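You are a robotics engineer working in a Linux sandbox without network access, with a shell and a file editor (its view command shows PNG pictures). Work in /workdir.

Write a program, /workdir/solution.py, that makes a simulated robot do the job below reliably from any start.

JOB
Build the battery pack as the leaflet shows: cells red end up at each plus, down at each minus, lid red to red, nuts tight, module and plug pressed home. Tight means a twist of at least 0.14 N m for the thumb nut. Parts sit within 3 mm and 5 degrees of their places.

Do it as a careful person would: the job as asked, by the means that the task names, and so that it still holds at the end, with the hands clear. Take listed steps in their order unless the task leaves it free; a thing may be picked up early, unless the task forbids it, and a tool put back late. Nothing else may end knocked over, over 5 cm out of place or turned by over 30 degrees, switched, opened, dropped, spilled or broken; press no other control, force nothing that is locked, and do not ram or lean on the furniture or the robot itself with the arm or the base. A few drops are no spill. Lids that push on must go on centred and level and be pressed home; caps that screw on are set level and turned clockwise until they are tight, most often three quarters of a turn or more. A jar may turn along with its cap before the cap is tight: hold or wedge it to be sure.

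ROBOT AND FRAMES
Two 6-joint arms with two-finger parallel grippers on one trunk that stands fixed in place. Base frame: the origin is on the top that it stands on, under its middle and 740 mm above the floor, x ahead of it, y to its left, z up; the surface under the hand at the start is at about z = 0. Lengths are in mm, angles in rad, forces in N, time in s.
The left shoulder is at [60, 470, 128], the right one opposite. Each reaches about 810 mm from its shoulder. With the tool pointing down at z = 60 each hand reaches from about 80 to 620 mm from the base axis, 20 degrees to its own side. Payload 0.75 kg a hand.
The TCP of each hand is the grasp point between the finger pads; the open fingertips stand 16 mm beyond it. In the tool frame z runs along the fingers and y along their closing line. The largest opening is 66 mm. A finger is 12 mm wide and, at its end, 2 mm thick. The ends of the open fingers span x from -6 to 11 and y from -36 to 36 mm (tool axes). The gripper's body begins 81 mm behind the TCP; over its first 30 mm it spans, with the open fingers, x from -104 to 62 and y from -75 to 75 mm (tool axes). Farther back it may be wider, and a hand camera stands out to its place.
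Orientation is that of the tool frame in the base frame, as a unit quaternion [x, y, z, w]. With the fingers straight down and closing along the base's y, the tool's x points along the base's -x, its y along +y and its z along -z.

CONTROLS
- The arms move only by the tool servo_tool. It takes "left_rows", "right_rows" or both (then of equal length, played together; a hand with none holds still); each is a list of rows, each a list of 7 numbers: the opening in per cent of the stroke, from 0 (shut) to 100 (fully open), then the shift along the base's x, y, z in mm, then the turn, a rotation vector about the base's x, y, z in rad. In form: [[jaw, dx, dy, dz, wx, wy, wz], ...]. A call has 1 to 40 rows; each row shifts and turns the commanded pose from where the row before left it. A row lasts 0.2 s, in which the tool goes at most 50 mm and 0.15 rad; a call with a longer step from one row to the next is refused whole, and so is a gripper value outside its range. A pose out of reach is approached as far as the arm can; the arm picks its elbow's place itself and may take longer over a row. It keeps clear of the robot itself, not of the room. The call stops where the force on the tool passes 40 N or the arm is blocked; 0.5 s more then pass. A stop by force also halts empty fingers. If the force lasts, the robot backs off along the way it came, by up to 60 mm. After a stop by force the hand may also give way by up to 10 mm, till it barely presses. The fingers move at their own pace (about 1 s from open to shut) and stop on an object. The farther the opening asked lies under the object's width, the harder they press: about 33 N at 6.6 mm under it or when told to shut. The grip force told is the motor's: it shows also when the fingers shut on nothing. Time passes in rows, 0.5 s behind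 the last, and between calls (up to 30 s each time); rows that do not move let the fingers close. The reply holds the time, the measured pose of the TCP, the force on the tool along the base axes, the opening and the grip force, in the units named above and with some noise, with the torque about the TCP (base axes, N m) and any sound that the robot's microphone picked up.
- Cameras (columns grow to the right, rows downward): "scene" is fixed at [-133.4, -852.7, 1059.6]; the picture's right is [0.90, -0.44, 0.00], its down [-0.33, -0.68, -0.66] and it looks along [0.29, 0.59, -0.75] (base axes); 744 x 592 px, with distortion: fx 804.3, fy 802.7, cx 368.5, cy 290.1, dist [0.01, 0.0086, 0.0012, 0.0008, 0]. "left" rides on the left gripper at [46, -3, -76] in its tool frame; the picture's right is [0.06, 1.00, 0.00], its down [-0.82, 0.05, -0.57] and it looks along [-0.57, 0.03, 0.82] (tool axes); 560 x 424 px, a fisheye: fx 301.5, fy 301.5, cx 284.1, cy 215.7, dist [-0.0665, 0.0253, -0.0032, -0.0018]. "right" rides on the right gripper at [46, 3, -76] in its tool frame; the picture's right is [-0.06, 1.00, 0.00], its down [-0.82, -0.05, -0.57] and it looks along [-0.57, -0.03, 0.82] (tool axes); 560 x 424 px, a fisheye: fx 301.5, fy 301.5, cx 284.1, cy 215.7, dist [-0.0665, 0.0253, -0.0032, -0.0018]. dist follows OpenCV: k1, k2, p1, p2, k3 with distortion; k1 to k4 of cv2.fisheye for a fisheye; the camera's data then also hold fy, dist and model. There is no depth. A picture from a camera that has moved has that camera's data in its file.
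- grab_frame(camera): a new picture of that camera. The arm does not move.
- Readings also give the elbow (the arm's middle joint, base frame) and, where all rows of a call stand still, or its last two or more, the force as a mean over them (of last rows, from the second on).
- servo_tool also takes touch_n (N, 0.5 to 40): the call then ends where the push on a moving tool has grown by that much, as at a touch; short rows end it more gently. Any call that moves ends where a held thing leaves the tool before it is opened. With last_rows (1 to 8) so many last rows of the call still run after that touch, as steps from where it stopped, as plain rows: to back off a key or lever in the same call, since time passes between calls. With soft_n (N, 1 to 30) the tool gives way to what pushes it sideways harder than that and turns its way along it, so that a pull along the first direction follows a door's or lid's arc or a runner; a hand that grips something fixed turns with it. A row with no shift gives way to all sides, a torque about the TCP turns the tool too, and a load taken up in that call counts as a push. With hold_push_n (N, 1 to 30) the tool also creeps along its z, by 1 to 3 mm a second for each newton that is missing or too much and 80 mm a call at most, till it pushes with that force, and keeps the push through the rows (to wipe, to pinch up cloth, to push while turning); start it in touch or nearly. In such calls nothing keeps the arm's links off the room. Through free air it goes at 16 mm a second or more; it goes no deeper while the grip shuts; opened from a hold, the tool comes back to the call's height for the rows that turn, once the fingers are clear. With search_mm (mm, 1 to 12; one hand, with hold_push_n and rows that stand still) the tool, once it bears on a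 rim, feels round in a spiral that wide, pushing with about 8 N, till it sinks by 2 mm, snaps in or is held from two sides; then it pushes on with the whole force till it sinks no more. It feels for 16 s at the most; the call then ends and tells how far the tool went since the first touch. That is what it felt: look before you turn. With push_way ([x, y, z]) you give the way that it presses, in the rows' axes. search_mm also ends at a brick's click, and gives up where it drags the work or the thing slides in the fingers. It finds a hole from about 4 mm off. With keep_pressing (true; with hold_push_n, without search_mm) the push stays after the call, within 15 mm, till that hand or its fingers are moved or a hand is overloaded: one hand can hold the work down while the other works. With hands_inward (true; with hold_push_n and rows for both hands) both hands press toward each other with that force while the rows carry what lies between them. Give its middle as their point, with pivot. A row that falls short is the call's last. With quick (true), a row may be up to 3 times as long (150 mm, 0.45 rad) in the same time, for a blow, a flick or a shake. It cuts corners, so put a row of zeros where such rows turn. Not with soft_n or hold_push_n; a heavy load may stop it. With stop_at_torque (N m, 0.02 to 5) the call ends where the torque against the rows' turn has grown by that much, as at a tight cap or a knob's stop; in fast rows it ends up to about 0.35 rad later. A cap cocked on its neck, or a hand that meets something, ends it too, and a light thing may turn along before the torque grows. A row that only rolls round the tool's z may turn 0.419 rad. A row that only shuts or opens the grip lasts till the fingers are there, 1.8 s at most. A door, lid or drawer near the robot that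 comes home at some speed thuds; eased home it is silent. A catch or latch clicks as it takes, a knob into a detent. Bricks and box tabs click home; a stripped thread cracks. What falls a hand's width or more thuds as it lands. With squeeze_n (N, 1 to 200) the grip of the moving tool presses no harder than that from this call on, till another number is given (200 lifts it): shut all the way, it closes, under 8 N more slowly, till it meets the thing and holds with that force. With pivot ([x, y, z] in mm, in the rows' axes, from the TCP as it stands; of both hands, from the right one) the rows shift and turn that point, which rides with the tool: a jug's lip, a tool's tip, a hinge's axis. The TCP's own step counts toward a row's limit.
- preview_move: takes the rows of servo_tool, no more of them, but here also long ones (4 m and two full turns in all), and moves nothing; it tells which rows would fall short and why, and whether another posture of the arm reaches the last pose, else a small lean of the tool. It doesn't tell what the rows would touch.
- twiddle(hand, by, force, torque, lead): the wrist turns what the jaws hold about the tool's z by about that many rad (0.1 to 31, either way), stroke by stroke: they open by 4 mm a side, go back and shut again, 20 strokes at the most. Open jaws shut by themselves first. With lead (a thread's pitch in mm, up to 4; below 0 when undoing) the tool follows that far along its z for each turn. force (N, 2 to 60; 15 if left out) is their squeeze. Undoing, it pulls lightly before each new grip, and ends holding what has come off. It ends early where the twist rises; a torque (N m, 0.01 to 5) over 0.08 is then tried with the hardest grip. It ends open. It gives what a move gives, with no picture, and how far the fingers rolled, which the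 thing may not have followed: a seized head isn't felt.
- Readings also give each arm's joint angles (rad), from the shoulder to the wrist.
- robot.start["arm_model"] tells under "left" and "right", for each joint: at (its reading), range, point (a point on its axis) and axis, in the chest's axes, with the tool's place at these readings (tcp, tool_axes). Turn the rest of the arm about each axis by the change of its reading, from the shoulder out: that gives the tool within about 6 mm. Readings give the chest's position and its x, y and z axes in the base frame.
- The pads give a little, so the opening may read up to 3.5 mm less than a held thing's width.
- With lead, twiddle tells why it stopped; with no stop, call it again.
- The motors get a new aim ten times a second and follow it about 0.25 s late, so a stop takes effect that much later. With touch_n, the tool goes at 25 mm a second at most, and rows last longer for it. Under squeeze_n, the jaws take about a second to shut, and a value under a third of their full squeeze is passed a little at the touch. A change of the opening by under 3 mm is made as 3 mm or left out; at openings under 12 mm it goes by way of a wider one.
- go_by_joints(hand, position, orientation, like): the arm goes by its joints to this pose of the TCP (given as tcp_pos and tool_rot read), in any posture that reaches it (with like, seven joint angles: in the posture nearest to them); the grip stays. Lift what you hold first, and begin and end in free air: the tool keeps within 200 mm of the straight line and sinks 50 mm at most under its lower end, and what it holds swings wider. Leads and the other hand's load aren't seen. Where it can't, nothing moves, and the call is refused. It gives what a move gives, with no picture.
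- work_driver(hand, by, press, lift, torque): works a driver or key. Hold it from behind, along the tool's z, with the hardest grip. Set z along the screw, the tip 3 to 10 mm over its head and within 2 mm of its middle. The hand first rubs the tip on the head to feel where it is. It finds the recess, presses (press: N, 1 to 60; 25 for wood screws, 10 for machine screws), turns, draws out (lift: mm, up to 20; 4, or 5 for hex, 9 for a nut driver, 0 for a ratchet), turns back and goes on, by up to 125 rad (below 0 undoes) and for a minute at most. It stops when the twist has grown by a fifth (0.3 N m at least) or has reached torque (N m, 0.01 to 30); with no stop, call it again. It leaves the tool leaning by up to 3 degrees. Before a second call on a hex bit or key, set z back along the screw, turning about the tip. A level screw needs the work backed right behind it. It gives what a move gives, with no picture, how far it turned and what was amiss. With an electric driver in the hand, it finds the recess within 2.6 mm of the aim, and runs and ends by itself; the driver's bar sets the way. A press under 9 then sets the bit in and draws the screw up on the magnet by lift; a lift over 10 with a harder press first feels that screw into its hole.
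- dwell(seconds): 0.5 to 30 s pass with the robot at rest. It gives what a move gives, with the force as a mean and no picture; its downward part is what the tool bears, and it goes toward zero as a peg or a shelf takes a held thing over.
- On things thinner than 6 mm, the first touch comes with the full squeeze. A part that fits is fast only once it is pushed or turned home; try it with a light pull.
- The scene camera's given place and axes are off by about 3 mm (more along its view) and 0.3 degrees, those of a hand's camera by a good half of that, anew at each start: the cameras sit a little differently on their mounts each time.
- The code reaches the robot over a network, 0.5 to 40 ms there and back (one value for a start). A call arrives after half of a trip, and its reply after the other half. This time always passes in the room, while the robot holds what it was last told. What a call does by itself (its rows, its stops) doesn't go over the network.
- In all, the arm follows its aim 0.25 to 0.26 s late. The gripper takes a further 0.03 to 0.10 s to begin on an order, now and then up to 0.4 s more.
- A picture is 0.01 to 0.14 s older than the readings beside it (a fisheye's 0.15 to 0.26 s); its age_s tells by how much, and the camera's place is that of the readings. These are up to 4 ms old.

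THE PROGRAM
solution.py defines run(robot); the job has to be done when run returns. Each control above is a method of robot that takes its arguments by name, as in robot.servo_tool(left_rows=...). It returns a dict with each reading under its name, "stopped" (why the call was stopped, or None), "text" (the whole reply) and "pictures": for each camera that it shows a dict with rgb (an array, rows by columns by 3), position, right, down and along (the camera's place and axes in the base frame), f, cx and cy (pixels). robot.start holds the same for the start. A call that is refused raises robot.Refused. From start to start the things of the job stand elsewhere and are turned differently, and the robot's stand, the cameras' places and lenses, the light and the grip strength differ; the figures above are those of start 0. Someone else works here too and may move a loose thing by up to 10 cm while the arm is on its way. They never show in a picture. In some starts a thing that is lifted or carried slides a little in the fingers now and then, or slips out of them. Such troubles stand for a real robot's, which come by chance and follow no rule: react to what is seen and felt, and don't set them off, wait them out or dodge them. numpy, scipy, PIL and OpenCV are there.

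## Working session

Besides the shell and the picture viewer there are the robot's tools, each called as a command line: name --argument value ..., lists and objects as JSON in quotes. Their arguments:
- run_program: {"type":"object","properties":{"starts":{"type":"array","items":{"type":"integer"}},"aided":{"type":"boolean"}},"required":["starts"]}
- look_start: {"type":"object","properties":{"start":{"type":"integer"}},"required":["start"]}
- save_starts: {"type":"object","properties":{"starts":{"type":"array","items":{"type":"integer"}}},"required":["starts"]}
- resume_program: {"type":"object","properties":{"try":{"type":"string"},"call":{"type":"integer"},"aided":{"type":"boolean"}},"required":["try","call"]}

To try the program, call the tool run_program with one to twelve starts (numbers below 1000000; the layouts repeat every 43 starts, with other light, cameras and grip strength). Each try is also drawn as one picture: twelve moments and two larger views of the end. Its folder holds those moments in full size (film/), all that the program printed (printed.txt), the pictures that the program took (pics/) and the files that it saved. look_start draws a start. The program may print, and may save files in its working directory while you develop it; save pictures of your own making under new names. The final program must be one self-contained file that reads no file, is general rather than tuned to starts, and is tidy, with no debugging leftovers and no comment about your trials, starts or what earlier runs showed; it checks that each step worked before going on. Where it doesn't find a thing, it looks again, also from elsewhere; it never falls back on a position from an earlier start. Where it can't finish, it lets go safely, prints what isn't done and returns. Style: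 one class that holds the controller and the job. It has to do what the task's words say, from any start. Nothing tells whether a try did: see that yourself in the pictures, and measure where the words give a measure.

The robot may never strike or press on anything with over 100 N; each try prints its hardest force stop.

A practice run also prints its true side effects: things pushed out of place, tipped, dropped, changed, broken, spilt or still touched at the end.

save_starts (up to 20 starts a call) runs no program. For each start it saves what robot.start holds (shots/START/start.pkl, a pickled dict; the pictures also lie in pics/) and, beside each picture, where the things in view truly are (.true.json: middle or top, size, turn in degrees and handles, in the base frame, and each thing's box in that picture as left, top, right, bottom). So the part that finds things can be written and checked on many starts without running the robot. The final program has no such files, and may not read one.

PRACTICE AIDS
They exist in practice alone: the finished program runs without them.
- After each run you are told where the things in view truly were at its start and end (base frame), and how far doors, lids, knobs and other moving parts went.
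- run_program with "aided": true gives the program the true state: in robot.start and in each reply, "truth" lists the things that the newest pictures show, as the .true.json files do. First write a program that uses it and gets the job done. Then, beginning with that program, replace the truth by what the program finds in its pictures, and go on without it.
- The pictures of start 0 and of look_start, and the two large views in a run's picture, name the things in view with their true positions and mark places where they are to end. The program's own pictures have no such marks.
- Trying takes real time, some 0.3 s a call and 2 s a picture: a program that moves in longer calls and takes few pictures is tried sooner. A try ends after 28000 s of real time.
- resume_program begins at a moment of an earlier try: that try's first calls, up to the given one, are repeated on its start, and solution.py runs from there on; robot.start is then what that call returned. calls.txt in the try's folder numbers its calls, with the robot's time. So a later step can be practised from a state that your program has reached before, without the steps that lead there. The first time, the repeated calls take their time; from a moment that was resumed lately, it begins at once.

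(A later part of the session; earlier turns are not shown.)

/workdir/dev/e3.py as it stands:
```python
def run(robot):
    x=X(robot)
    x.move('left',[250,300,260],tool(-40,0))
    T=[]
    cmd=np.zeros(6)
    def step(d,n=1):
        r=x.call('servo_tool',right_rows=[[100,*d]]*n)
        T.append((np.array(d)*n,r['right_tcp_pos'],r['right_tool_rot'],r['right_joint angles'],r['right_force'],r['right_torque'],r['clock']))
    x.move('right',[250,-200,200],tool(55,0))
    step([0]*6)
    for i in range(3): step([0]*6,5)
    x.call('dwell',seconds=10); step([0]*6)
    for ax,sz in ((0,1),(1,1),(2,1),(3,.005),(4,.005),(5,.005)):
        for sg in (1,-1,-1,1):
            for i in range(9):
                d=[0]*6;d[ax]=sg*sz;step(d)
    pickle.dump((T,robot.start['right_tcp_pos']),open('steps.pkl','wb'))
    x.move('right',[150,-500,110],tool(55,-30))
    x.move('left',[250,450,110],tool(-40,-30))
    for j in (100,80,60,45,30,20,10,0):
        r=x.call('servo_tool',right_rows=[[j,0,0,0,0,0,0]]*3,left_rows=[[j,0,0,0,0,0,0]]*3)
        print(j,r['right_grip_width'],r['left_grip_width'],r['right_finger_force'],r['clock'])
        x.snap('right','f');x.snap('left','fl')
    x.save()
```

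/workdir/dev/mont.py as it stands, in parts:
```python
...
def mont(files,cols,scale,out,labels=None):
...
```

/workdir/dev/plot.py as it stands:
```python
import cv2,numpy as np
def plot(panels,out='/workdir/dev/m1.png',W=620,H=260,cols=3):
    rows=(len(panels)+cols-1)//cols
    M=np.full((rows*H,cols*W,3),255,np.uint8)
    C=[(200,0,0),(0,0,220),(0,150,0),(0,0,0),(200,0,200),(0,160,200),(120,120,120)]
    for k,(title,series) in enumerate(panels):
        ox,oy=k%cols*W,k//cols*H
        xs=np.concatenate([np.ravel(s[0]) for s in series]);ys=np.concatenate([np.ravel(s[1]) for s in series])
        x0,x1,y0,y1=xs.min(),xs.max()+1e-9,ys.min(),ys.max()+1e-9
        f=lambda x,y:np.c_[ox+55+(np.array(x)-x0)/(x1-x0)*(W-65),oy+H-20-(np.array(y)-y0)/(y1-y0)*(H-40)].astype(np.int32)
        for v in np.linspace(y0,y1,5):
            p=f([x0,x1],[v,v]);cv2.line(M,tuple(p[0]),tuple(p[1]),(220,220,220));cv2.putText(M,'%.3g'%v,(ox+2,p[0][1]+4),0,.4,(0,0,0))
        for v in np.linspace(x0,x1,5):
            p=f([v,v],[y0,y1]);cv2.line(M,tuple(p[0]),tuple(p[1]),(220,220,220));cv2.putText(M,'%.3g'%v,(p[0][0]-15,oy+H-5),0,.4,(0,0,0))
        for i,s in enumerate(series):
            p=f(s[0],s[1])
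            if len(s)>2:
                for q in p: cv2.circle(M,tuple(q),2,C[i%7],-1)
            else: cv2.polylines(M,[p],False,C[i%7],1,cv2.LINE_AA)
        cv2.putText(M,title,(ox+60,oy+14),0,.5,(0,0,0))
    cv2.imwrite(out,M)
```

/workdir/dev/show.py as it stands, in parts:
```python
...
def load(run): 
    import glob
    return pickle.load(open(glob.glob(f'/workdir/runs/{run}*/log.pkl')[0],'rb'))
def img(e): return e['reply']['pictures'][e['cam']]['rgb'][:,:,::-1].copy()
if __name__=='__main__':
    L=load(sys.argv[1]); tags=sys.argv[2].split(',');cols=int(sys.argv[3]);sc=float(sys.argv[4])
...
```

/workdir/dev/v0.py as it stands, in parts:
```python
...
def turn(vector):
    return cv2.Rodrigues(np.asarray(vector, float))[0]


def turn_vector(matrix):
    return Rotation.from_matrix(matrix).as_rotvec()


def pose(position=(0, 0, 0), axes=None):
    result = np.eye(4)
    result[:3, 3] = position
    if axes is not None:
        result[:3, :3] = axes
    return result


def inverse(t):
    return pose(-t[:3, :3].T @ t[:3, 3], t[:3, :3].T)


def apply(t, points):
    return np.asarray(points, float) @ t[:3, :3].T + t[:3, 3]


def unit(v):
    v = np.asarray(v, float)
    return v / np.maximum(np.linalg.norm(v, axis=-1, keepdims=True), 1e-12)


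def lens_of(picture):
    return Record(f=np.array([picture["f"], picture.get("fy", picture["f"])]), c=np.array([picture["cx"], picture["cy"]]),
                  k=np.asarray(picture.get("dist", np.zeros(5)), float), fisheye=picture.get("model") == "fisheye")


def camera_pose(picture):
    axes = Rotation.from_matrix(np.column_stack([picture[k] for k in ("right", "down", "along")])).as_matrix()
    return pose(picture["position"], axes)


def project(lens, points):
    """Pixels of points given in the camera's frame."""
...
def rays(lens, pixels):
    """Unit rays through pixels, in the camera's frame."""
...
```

```bash
cd /workdir; cat > dev/v1.py <<'E'
from v0 import *

NAMES = "table steel black red white yellow green teal brass orange blue grey mark pit any".split()
C = {n: i for i, n in enumerate(NAMES)}


def box(colour, x, y, z):
    return [0, C[colour], *[(a + b) / 2 for a, b in (x, y, z)], *[abs(b - a) / 2 for a, b in (x, y, z)]]


def disc(colour, x, y, radius, z):
    return [1, C[colour], x, y, (z[0] + z[1]) / 2, radius, radius, abs(z[1] - z[0]) / 2]


def span(middle, width):
    return middle - width / 2, middle + width / 2


def paint(z, layer=1):
    return z + 0.02 * (layer - 1), z + 0.02 * layer


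def make_shape(solids, step=1.25):
    """A part made of boxes and upright cylinders, with points along all its edges."""
    s = np.array(solids, float)
    rows = []
    for i, (is_round, colour, *_, hx, hy, hz) in enumerate(s):
        if colour == C["any"]:
            continue
        half = (hx, hy, hz)
        levels = (1,) if hz < 0.1 else (1, -1)
        along = lambda length: (lambda n: (2 * np.arange(n) + 1) / n - 1)(max(1, int(2 * length / step)))
        if is_round:
            rows += [(i, 0, np.cos(a), np.sin(a), z, -np.sin(a), np.cos(a), 0)
                     for z in levels for a in np.pi * along(np.pi * hx)]
            rows += [(i, side, 0, 0, z, 0, 0, 1) for side in (1, -1) for z in along(hz) if hz > 1]
            continue
        for side in (1, -1):
            rows += [(i, 0, t, side, z, 1, 0, 0) for z in levels for t in along(hx)]
            rows += [(i, 0, side, t, z, 0, 1, 0) for z in levels for t in along(hy)]
            rows += [(i, 0, side, y, t, 0, 0, 1) for y in (1, -1) for t in along(hz) if hz > 1]
    rows = np.array(rows, float).reshape(-1, 8)
    shape = Record(round=s[:, 0] > 0, colour=s[:, 1].astype(int), centre=s[:, 2:5], half=s[:, 5:8], step=step,
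                   own=rows[:, 0].astype(int), side=rows[:, 1], at=rows[:, 2:5], tangent=rows[:, 5:8])
    shape.low, shape.high = (shape.centre - shape.half).min(0), (shape.centre + shape.half).max(0)
    return shape


def hit_solids(shape, eye, way):
    """Distance to the first solid on each ray, and that solid's number."""
    way = np.where(abs(way) < 1e-7, 1e-7, way)
    distance, solid = np.full(len(way), np.inf), np.zeros(len(way), int)
    a, b = (shape.low - eye) / way, (shape.high - eye) / way
    inside = np.flatnonzero(np.minimum(a, b).max(1) <= np.maximum(a, b).min(1))
    if not len(inside):
        return distance, solid
    way, offset = way[inside], shape.centre - eye
    near, far = 0, np.inf
    for k in range(3):
        middle, half = offset[:, k] / way[:, k, None], shape.half[:, k] / abs(way[:, k, None])
        near, far = np.maximum(near, middle - half), np.minimum(far, middle + half)
    r = shape.round
    if r.any():
        flat = (way[:, :2] ** 2).sum(1)[:, None]
        middle = way[:, :2] @ offset[r, :2].T / flat
        square = middle ** 2 - ((offset[r, :2] ** 2).sum(1) - shape.half[r, 0] ** 2) / flat
        half = np.where(square > 0, np.sqrt(abs(square)), -1)
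        near[:, r], far[:, r] = np.maximum(near[:, r], middle - half), np.minimum(far[:, r], middle + half)
    near[near > far] = np.inf
    solid[inside] = near.argmin(1)
    distance[inside] = near.min(1)
    return distance, solid


def cast(placed, camera, way):
    """Distance, colour and part number of what each ray (camera frame) meets first; part -1 is the table."""
    down = -(way @ camera[2, :3])
    distance = np.where(down > 1e-3, camera[2, 3] / np.maximum(down, 1e-3), 1e5) + 3
    colour, part = np.where(down > 1e-3, C["table"], C["any"]), np.full(len(way), -1)
    for i, (shape, where) in enumerate(placed):
        local = inverse(where) @ camera
        d, solid = hit_solids(shape, local[:3, 3], way @ local[:3, :3].T)
        first = (d < distance) | (np.isfinite(d) & (part < 0))
        distance[first], colour[first], part[first] = d[first], shape.colour[solid[first]], i
    return distance, colour, part


FINGER = np.array([[9.7, 0, 16], [0, 0, 16], [9.7, 2, 16], [-25, 7, -53], [-24, 9, -62], [0, 26, -75], [22.5, 23.5, -61],
                   [27.5, 23.5, -58], [28.5, 23.7, -46], [28.3, 5, -47], [19, 23, -38]])


def finger_mask(lens, size, mount, opening, margin=4):
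    mask = np.zeros(size, np.uint8)
    for side in (1, -1):
        corners = (FINGER + [0, opening / 2, 0]) * [1, side, 1]
        for part in (corners[[0, 1, 2, 3, 4, 5, 10]], corners[4:10]):
            i, j = np.triu_indices(len(part), 1)
            lines = np.concatenate([part[i] * t + part[j] * (1 - t) for t in (0, .25, .5, .75, 1)])
            outline = cv2.convexHull(project(lens, apply(inverse(mount), lines)).round().astype(np.int32))
            cv2.fillConvexPoly(mask, outline, 1)
    return cv2.dilate(mask, cv2.getStructuringElement(cv2.MORPH_ELLIPSE, (2 * margin + 1,) * 2)) > 0


def edge_points(view, placed, index, spacing=3.0):
    """Points on one part's visible edges: their place in the part, normal in the picture and the colours beside them."""
    shape, where = placed[index]
    local = inverse(where) @ view.camera
    eye, to_camera = local[:3, 3], inverse(local)
    skip = max(1, int(spacing * np.linalg.norm(eye) / view.lens.f[0] / shape.step))
    own, side, at, tangent = (a[::skip] for a in (shape.own, shape.side, shape.at, shape.tangent))
    at = at.copy()
    flank = side != 0
    out = eye[:2] - shape.centre[own[flank], :2]
    angle = np.arctan2(out[:, 1], out[:, 0]) + side[flank] * np.arccos(
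        np.minimum(shape.half[own[flank], 0] / np.maximum(np.linalg.norm(out, axis=1), 1e-6), 1))
    at[flank, 0], at[flank, 1] = np.cos(angle), np.sin(angle)
    points = shape.centre[own] + shape.half[own] * at
    seen = apply(to_camera, points)
    pixel = project(view.lens, seen)
    along = project(view.lens, seen + 0.1 * tangent @ to_camera[:3, :3].T) - pixel
    depth = np.linalg.norm(seen, axis=1)
    keep = np.flatnonzero((seen[:, 2] > 5) & usable(view, pixel) & (np.linalg.norm(along, axis=1) * depth > 0.025 * view.lens.f[0]))
    keep = keep[cast(placed, view.camera, seen[keep] / depth[keep, None])[0] > depth[keep] - 0.3]
    normal = unit(along[keep])[:, ::-1] * [1, -1]
    beside = pixel[keep] + np.array([-2.4, -0.4, 0.4, 2.4])[:, None, None] * normal
    colour = cast(placed, view.camera, rays(view.lens, beside.reshape(-1, 2)))[1].reshape(4, -1)
    good = (colour[0] == colour[1]) & (colour[2] == colour[3]) & (colour[1] != colour[2])
    keep = keep[good]
    return Record(point=points[keep], pixel=pixel[keep], normal=normal[good], colours=colour[1:3, good].T, own=own[keep], at=at[keep])


def usable(view, pixel):
    height, width = view.free.shape
    x, y = pixel[..., 0].round().astype(int), pixel[..., 1].round().astype(int)
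    return (x > 2) & (y > 2) & (x < width - 3) & (y < height - 3) & view.free[y.clip(0, height - 1), x.clip(0, width - 1)]


def sample(image, pixel):
    pixel = pixel.astype(np.float32)
    return cv2.remap(image, pixel[..., 0], pixel[..., 1], cv2.INTER_LINEAR, borderMode=cv2.BORDER_REPLICATE)


def features(rgb):
    total = rgb.sum(-1) + 24
    return np.stack([np.log(total), (rgb[..., 0] - rgb[..., 1]) / total, (rgb[..., 2] - rgb[..., 1]) / total], -1)


TABLE_RGB = np.array([78, 116, 165.])
PALETTE = None


def likeness(feature, colour):
    """How like the given colours these pixels are, from 0 to 1."""
    if PALETTE is None:
        return np.ones(feature.shape[:-1])
    mean, root = PALETTE
    z = np.einsum("n...k,nkj->n...j", feature - mean[colour].reshape(len(colour), *[1] * (feature.ndim - 2), 3), root[colour])
    return (1 + ((z * z).sum(-1) / 12) ** 2) ** -1


def make_view(picture, camera, hidden=None):
    rgb = picture["rgb"].astype(np.float32)
    lens = lens_of(picture)
    y, x = np.indices(rgb.shape[:2])
    free = np.ones(x.shape, bool) if hidden is None else ~hidden
    if lens.fisheye:
        free &= np.hypot(x - lens.c[0], y - lens.c[1]) < 0.97 * lens.f[0]
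    few = rgb[::4, ::4][free[::4, ::4]]
    blue = few[(few[:, 2] > 1.35 * few[:, 0]) & (few[:, 1] > 1.12 * few[:, 0]) & (few[:, 2] > 1.15 * few[:, 1]) & (few[:, 2] > 60)]
    gain = TABLE_RGB / np.median(blue, axis=0) if len(blue) > 100 else np.ones(3)
    return Record(rgb=cv2.GaussianBlur(rgb * gain.astype(np.float32), (0, 0), 0.6), lens=lens, free=free, camera=camera)


def edge_scores(view, edges, reach):
    """How much each place along each edge point's normal looks like that edge, in half pixels."""
    offsets = np.arange(-2 * reach - 5, 2 * reach + 6) / 2
    pixel = edges.pixel[:, None] + offsets[None, :, None] * edges.normal[:, None]
    along = edges.normal[:, None, ::-1] * [1, -1]
    line = (sample(view.rgb, pixel) + sample(view.rgb, pixel + along) + sample(view.rgb, pixel - along)) / 3
    slope = np.linalg.norm(line[:, 6:-4] - line[:, 4:-6], axis=2)
    contrast = np.linalg.norm(line[:, 10:] - line[:, :-10], axis=2)
    feature = features(line)
    like = likeness(feature[:, :-10], edges.colours[:, 0]) * likeness(feature[:, 10:], edges.colours[:, 1])
    peak = slope / (cv2.dilate(slope, np.ones((1, 11))) + 1e-3)
    return like * contrast ** 2 / (contrast ** 2 + 18 ** 2) * peak ** 2 * usable(view, pixel[:, 5:-5]), slope, contrast


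def nearest_edges(view, edges, reach, centre=0):
    """The best edge near each point: its offset along the normal and its weight."""
    score, slope, contrast = edge_scores(view, edges, reach + 2)
    offsets = np.arange(score.shape[1]) / 2 - reach - 2
    top = np.zeros(score.shape, bool)
    top[:, 2:-2] = (slope[:, 2:-2] >= slope[:, 1:-3]) & (slope[:, 2:-2] > slope[:, 3:-1])
    best = (score * top * np.exp(-0.5 * ((offsets - np.reshape(centre, (-1, 1))) / (0.8 * reach)) ** 2)).argmax(1).clip(2, len(offsets) - 3)
    n = np.arange(len(best))
    a, b, c = slope[n, best - 2], slope[n, best], slope[n, best + 2]
    fine = (0.5 * (a - c) / np.minimum(a - 2 * b + c, -1e-3)).clip(-0.6, 0.6)
    return offsets[best] + fine, (score * top)[n, best] * np.minimum(contrast[n, best] / 60, 1)


def edge_jacobian(lens, seen, normal):
    """Change of each edge's offset in the picture with a shift of its point in the camera's frame."""
    base = project(lens, seen)
    return np.stack([((project(lens, seen + 0.01 * e) - base) * normal).sum(1) * 100 for e in np.eye(3)], 1)


def twist(v):
    return pose(v[:3], turn(v[3:]))


def untwist(t):
    return np.r_[t[:3, 3], turn_vector(t[:3, :3])]
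E
cat > dev/shapes.py <<'E'
from v1 import *
P0=dict(
 plate_t=3., blk_l=138., blk_w=28., blk_h=22., pitch=22., hole_r=9.8, post_x=78., post_r=4.5, post_h=62., stud_r=2.5, mark_y=-26., mark_w=17., mark_l=17.,bar_l=12.,bar_w=3., red_x=-92., red_w=8., red_l=60.,
 sp_r=9.8, sp_r2=3., 
 lid_t=10., pcb_l=139., pcb_w=27., pcb_t=1., lid_r=3., lred_x=-70.5, lred_y=7., h1_x=-27.,h1_y=9.,h1_l=35.,h1_w=8.5,h2_x=-27.,h2_y=-9.,h2_l=24.,h2_w=8.5,s_x=36.,s_l=19.,s_w=12.,wall=2.,lid_h=19.,
 nut_r=10.3,nut_z=6.,nut_r2=6.,nut_hole=2.6,
 m_z0=7.5,m_z1=9.,can_x=-5.,can_l=30.,can_w=13.,can_h=19.,chip_x=15.5,chip_l=7.,chip_w=6.,
 pl_t=8.,pl_tl=15.,pl_tw=7.,pl_b=24.,pl_l=19.,pl_w=12.,
 cell_r=9.1,band0=26.,band1=31.5,cell_red=8.6,cell_tip=4.,cell_neg=7.5,st_r=10.,
)
def solids(p):
    p=Record(**p);S={}
    xs=(np.arange(6)-2.5)*p.pitch
    t=p.plate_t
    s=[box('steel',span(0,196),span(0,72),(0,t)),box('black',span(0,p.blk_l),span(0,p.blk_w),(t,p.blk_h)),box('red',span(p.red_x,p.red_w),span(0,p.red_l),paint(t))]
    for i,x in enumerate(xs):
        s+=[disc('pit',x,0,p.hole_r,paint(p.blk_h)),box('mark' if i%2 else 'red',span(x,p.mark_l),span(p.mark_y,p.mark_w),paint(t)),box('white',span(x,p.bar_l),span(p.mark_y,p.bar_w),paint(t,2))]
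        if i%2==0: s+=[box('white',span(x,p.bar_w),span(p.mark_y,p.bar_l),paint(t,2))]
    for x in (-p.post_x,p.post_x): s+=[disc('steel',x,0,p.post_r,(t,p.post_h)),disc('steel',x,0,p.stud_r,(p.post_h,91))]
    S['cradle']=s
    S['spacer']=[box('yellow',span(0,174),span(0,30),(0,12))]+[disc('any',x,0,p.sp_r,paint(12)) for x in xs]+[disc('any',x,0,p.sp_r2,paint(12)) for x in (-p.post_x,p.post_x)]
    t=p.lid_t;z=t+p.pcb_t
    s=[box('white',span(0,174),span(0,30),(0,t)),box('green',span(0,p.pcb_l),span(0,p.pcb_w),(t,z))]
    s+=[box('red',(-87.02,p.lred_x),(k*p.lred_y,k*15.02),(0,t+.02)) for k in (1,-1)]+[disc('mark',x,0,p.lid_r,paint(t)) for x in (-p.post_x,p.post_x)]
    for x,y,l,w in ((p.h1_x,p.h1_y,p.h1_l,p.h1_w),(p.h2_x,p.h2_y,p.h2_l,p.h2_w),(p.s_x,0,p.s_l,p.s_w)):
        s+=[box('black',span(x,l),span(y,w),(z,p.lid_h)),box('pit',span(x,l-2*p.wall),span(y,w-2*p.wall),paint(p.lid_h))]
    S['lid']=s
    S['nut']=[disc('brass',0,0,p.nut_r,(p.nut_z,16)),disc('brass',0,0,p.nut_r2,(0,p.nut_z)),disc('pit',0,0,p.nut_hole,paint(16))]
    S['module']=[box('blue',span(0,46),span(0,26),(p.m_z0,p.m_z1)),box('steel',span(p.can_x,p.can_l),span(0,p.can_w),(p.m_z1,p.can_h)),box('black',span(p.chip_x,p.chip_l),span(0,p.chip_w),(p.m_z1,p.m_z1+1.2)),
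       box('black',span(0,p.h1_l-4),span(p.h1_y,4.5),(0,p.m_z0)),box('black',span(0,p.h2_l-4),span(p.h2_y,4.5),(0,p.m_z0))]
    S['plug']=[box('orange',span(0,p.pl_l),span(0,p.pl_w),(p.pl_t,p.pl_b)),box('orange',span(0,p.pl_tl),span(0,p.pl_tw),(0,p.pl_t)),box('any',span(0,12),span(0,3),(p.pl_b,32))]
    S['cell']=[disc('teal',0,0,p.cell_r,(-32.5,32.5)),disc('red',0,0,p.cell_r+.03,(p.band0,p.band1)),disc('red',0,0,p.cell_red,paint(32.5)),disc('steel',0,0,p.cell_tip,paint(32.5,2)),disc('steel',0,0,p.cell_neg,(-32.75,-32.5))]
    S['stand']=[box('grey',span(0,116),span(0,80),(0,20))]+[disc('mark',x,y,p.st_r,paint(20)) for x in (-38,0,38) for y in (-20,20)]
    return S
def shapes(p):
    out={}
    for k,s in solids(p).items():
        if k=='spacer':
            s2=[list(r) for r in s]
            for r in s2[1:]: r[1]=C['pit']
            sh=make_shape(s2); sh.colour[1:]=C['any']
        else: sh=make_shape(s)
        out[k]=sh
    return out
KIND={'cell cradle':'cradle','teal cell':'cell','yellow cell spacer':'spacer','contact lid':'lid','thumb nut':'nut','blue protection module':'module','orange link plug':'plug','cell stand':'stand'}
def true_parts(things):
    out=[]
    for t in things:
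        k=KIND.get(t['name'])
        if not k: continue
        R=turn([0,0,np.radians(t['yaw'])])@turn([np.radians(t['tilt']),0,0])
        c=np.array(t['centre'],float)
        if k=='cell':
            c[2]=np.mean(t['foot_top_z']);T=pose(c,R)
        elif k=='plug': T=pose(c-R[:,2]*16,R)
        else: T=pose([c[0],c[1],t['foot_top_z'][0]],R)
        out.append((k,T))
    return out
def overlay(view,placed,scale=2,box=None,edges=None):
    im=np.clip(255*(view.rgb[:,:,::-1].clip(0,None)/255)**.7,0,255).astype(np.uint8)
    im[~view.free]=im[~view.free]//2+np.array([40,0,40],np.uint8)
    im=cv2.resize(im,None,fx=scale,fy=scale,interpolation=cv2.INTER_CUBIC)
    for i in range(len(placed)):
        e=edge_points(view,placed,i)
        for p in e.pixel: cv2.circle(im,tuple(np.round(((p+.5)*scale-.5)*16).astype(int)),14,(255,0,255),-1,cv2.LINE_AA,4)
    if box is not None: im=im[int(box[1]*scale):int(box[3]*scale),int(box[0]*scale):int(box[2]*scale)]
    return im
E
cat > dev/a6.py <<'E'
import sys;sys.path.insert(0,'/workdir/dev')
from shapes import *;from show import *
import time
np.set_printoptions(precision=2,suppress=True,linewidth=170)
def tcp(e,h): return pose(e['last'][h+'_tcp_pos'],Rotation.from_quat(e['last'][h+'_tool_rot']).as_matrix())
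def view_of(e):
    h=e['cam'];p=e['reply']['pictures'][h];cam=camera_pose(p)
    return make_view(p,cam,None if h=='scene' else finger_mask(lens_of(p),p['rgb'].shape[:2],inverse(tcp(e,h))@cam,e['last'][h+'_grip_width']))
def fit_cam(view,placed,sig,reach=30,search=True,rng=np.random.default_rng(0)):
    prior=view.camera.copy()
    for it,r in enumerate(([reach,12] if search else [])+[5,3,2]):
        E=[edge_points(view,placed,i) for i in range(len(placed))]
        inv=inverse(view.camera)
        ed=Record(**{k:np.concatenate([getattr(e,k) for e in E]) for k in ('pixel','normal','colours')})
        if len(ed.pixel)<10: return 0
        seen=np.concatenate([apply(inv@w,e.point) for e,(s,w) in zip(E,placed)])
        g=edge_jacobian(view.lens,seen,ed.normal);J=-np.c_[g,np.cross(seen,g)]
        if r>5:
            S=edge_scores(view,ed,r)[0];m=np.zeros(6);L=np.diag(sig)*(1 if it==0 else .4)
            for blur in (r/3,r/5,r/8,r/12,1.5,1):
                B=cv2.GaussianBlur(S.astype(np.float32),(0,1),blur*1.);B=np.pad(B,((0,0),(1,1)))
                D=m+rng.standard_normal((1200,6))@L.T
                k=np.clip(np.round((D@J.T+r)*2)+1,0,B.shape[1]-1).astype(int)
                sc=B[np.arange(len(B)),k].sum(1)
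                top=D[np.argsort(-sc)[:50]];m=top.mean(0);L=np.linalg.cholesky(np.cov(top.T)*1.5+np.diag(sig**2)*1e-4)
            view.camera=view.camera@twist(m)
        else:
            off,w=nearest_edges(view,ed,r);d=np.zeros(6);e0=untwist(inverse(prior)@view.camera)
            for c in (r/2,r/3,r/4,r/4):
                ww=w/(1+((off-J@d)/c)**2)
                d=np.linalg.solve(J.T@(J*ww[:,None])+np.diag(sig**-2.),J.T@(ww*off)-e0/sig**2)
            view.camera=view.camera@twist(d)
    view.H=J.T@(J*ww[:,None])
    return np.mean((abs(off-J@d)<1)*(w>.1)),len(off)
if __name__=='__main__':
    L=load('006');SH=shapes(P0)
    parts=true_parts(L[5]['reply']['truth']);placed=[(SH[k],T) for k,T in parts]
    ims=[]
    for i in map(int,sys.argv[1].split(',')):
        v=view_of(L[i]);c0=v.camera.copy();t=time.time()
        print(i,fit_cam(v,placed,np.r_[5,5,5,.04,.04,.04]),untwist(inverse(c0)@v.camera)*[1,1,1,57,57,57],time.time()-t)
        ims.append(overlay(v,placed,1.7,(0,0,560,280)))
    mont(ims,2,1,'dev/m1.png')
E
python3 dev/a6.py 12,17,21,25,29,31,41,34
```

```text
12 (np.float64(0.638136511375948), 923) [-8.5   9.19  5.35  4.52  3.04  1.59] 0.25707149505615234
17 (np.float64(0.6224286662242866), 1507) [-5.6  -0.39  2.71 -3.72  0.22 -0.88] 0.4267442226409912
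21 (np.float64(0.7068511198945981), 1518) [-4.8  -1.6   1.01  0.85  2.91  1.35] 0.4213993549346924
25 (np.float64(0.5993975903614458), 1660) [ -4.23 -12.62   6.    -1.04   5.71   0.44] 0.3905446529388428
29 (np.float64(0.5944206008583691), 2330) [-2.14  7.5  10.43  1.3  -2.38 -3.69] 0.5286052227020264
31 (np.float64(0.568609865470852), 2230) [-3.57  3.36 13.43  0.38 -2.51 -4.92] 0.4661991596221924
41 (np.float64(0.6207430340557275), 1938) [-0.32 -1.01  1.89  1.19 -0.09  1.35] 0.45642566680908203
34 (np.float64(0.5540540540540541), 222) [ 1.9  -1.63 -1.56  1.14 -1.2   1.06] 0.10319113731384277
```

View /workdir/dev/m1.png

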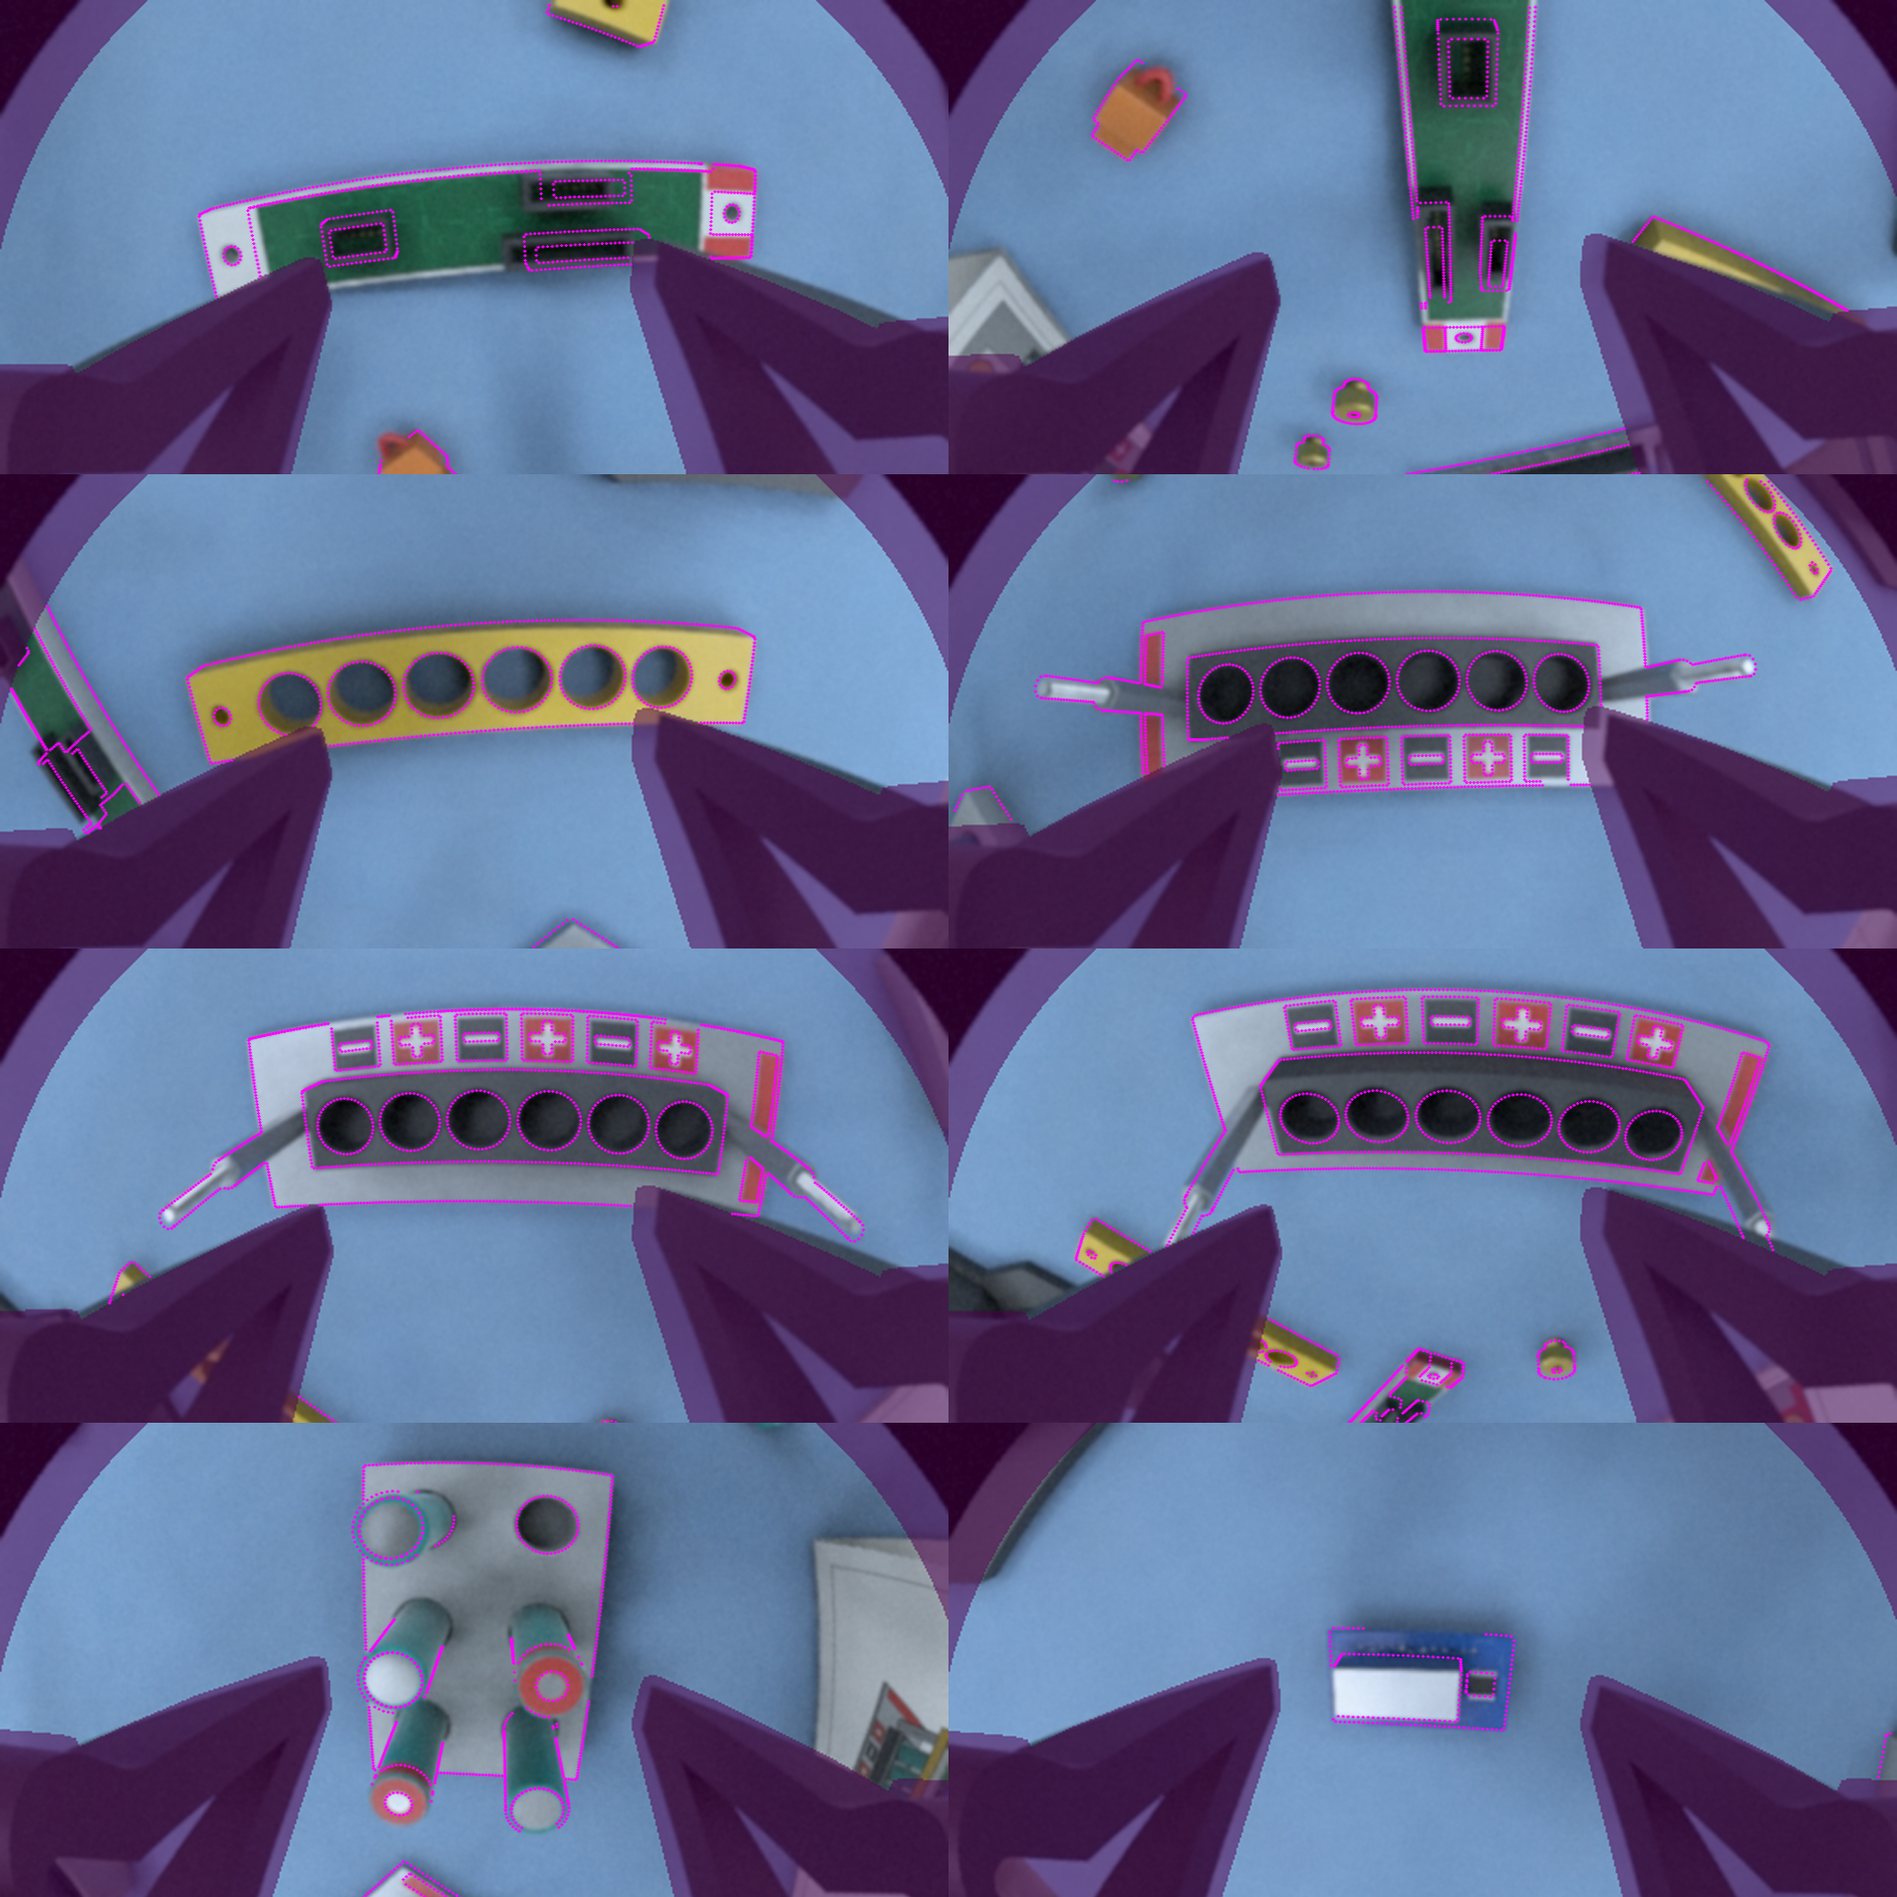

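```bash
cd /workdir; sed -i 's/> 0.025 \* view.lens.f\[0\]/> 0.01 * view.lens.f[0]/' dev/v1.py; sed -i 's/h1_x=-27./h1_x=-22./; s/h2_x=-27./h2_x=-22./; s/s_x=36./s_x=38./' dev/shapes.py; sed -i 's/\[19, 23, -38\]/[21, 24, -38]/' dev/v1.py
cat > dev/ba.py <<'E'
import sys;sys.path.insert(0,'/workdir/dev')
from a6 import *
def bundle(views,parts,P,iters=5,free6=()):
    names=list(P)
    for it in range(iters):
        SH=shapes(P);placed=[(SH[k],T) for k,T in parts]
        base={k:np.array(s,float) for k,s in solids(P).items()}
        D={k:np.stack([(np.array(solids({**P,n:P[n]+.01})[k],float)-base[k])*100 for n in names],-1) for k in base}
        nP=len(names);N=nP+6*len(parts)+6*len(views)
        rows=[]
        for vi,v in enumerate(views):
            inv=inverse(v.camera)
            for i,(k,T) in enumerate(parts):
                if np.linalg.norm(T[:3,3]-v.camera[:3,3])>330: continue
                e=edge_points(v,placed,i)
                if len(e.pixel)<5: continue
                off,w=nearest_edges(v,e,4 if it<2 else 2)
                seen=apply(inv@T,e.point);g=edge_jacobian(v.lens,seen,e.normal);gl=g@(inv@T)[:3,:3]
                dp=D[k][e.own,2:5]+D[k][e.own,5:8]*e.at[:,:,None]
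                gw=g@inv[:3,:3];arm=e.point@T[:3,:3].T
                J=np.c_[np.einsum('nk,nkp->np',gl,dp),gw,np.cross(arm,gw),-g,-np.cross(seen,g)]
                rows.append((np.r_[np.arange(nP),nP+6*i+np.arange(6),nP+6*len(parts)+6*vi+np.arange(6)],J,off,w))
        d=np.zeros(N)
        for c in (2,1,.6,.5) if it<2 else (.7,.5,.5):
            H=np.zeros((N,N));b=np.zeros(N)
            pr=np.r_[np.full(nP,.7),np.concatenate([[.3,.3,1e-3,1e-5,1e-5,.01] if k!='cell' else [.5,.5,.1,.01,.01,.01] for k,T in parts]),np.tile([10,10,10,.1,.1,.1],len(views))]
            H+=np.diag(pr**-2.)
            for ix,J,off,w in rows:
                ww=w/(1+((off-J@d[ix])/c)**2);H[np.ix_(ix,ix)]+=J.T@(J*ww[:,None]);b[ix]+=J.T@(ww*off)
            d=np.linalg.solve(H,b)
        P={n:P[n]+d[j] for j,n in enumerate(names)}
        for i,(k,T) in enumerate(parts):
            x=d[nP+6*i:nP+6*i+6];parts[i]=(k,pose(T[:3,3]+x[:3],turn(x[3:])@T[:3,:3]))
        for vi,v in enumerate(views): v.camera=v.camera@twist(d[nP+6*len(parts)+6*vi:][:6])
        res=np.concatenate([(off-J@d[ix])[w>.3] for ix,J,off,w in rows]);print(it,len(res),np.median(abs(res)))
    sd=np.sqrt(np.diag(np.linalg.inv(H)))
    print(', '.join(f'{n}={P[n]:.2f}({sd[j]:.2f})' for j,n in enumerate(names)))
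    return P,parts,H
if __name__=='__main__':
    L=load('006');SH=shapes(P0)
    parts=true_parts(L[5]['reply']['truth']);placed=[(SH[k],T) for k,T in parts]
    views=[]
    for e in L[4:]:
        v=view_of(e);v.read=v.camera.copy();fit_cam(v,placed,np.r_[5,5,5,.04,.04,.04]);views.append(v)
    P,parts,H=bundle(views,parts,P0,6)
    pickle.dump((P,parts,[(v.camera,v.read) for v in views]),open('dev/ba6.pkl','wb'))
    SH=shapes(P);placed=[(SH[k],T) for k,T in parts]
    mont([overlay(views[i-4],placed,3,b) for i,b in ((15,(180,80,390,200)),(13,(180,80,390,200)),(17,(180,0,390,200)),(9,(180,80,390,200)),(20,(180,80,390,200)),(35,(180,80,390,200)),(39,(180,50,390,200)),(43,(180,50,390,200)),(30,(30,50,240,200)))],3,1,'dev/m1.png')
E
python3 dev/ba.py
```

```text
0 32628 0.36368274466969164
1 33643 0.3491204993872973
2 30955 0.3140589250484277
3 30736 0.3043878113214531
4 30815 0.30713242374195726
5 30427 0.3006828458788331
plate_t=3.80(0.09), blk_l=137.23(0.10), blk_w=30.25(0.05), blk_h=21.42(0.09), pitch=22.17(0.01), hole_r=10.03(0.02), post_x=79.43(0.05), post_r=5.25(0.04), post_h=60.32(0.21), stud_r=1.01(0.04), mark_y=-25.20(0.03), mark_w=15.78(0.06), mark_l=15.85(0.05), bar_l=11.46(0.09), bar_w=3.22(0.05), red_x=-93.50(0.05), red_w=9.03(0.07), red_l=60.38(0.17), sp_r=9.80(0.02), sp_r2=3.09(0.08), lid_t=9.94(0.07), pcb_l=133.27(0.48), pcb_w=27.27(0.14), pcb_t=-0.43(0.70), lid_r=3.32(0.08), lred_x=-68.47(0.12), lred_y=7.71(0.05), h1_x=-21.86(0.11), h1_y=8.44(0.04), h1_l=36.50(0.18), h1_w=8.23(0.11), h2_x=-22.00(0.11), h2_y=-8.79(0.05), h2_l=24.19(0.16), h2_w=9.10(0.12), s_x=36.23(0.11), s_l=17.94(0.19), s_w=11.33(0.13), wall=1.36(0.05), lid_h=18.18(0.10), nut_r=9.82(0.05), nut_z=6.46(0.20), nut_r2=6.50(0.11), nut_hole=2.41(0.09), m_z0=8.04(0.36), m_z1=8.65(0.34), can_x=-5.04(0.08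), can_l=29.54(0.12), can_w=12.78(0.07), can_h=18.33(0.36), chip_x=16.09(0.14), chip_l=6.95(0.24), chip_w=4.87(0.13), pl_t=8.49(0.14), pl_tl=14.42(0.14), pl_tw=4.67(0.30), pl_b=25.22(0.12), pl_l=19.10(0.10), pl_w=9.42(0.23), cell_r=8.76(0.02), band0=24.74(0.18), band1=31.51(0.70), cell_red=8.39(0.21), cell_tip=3.57(0.05), cell_neg=7.00(0.02), st_r=9.55(0.06)
```

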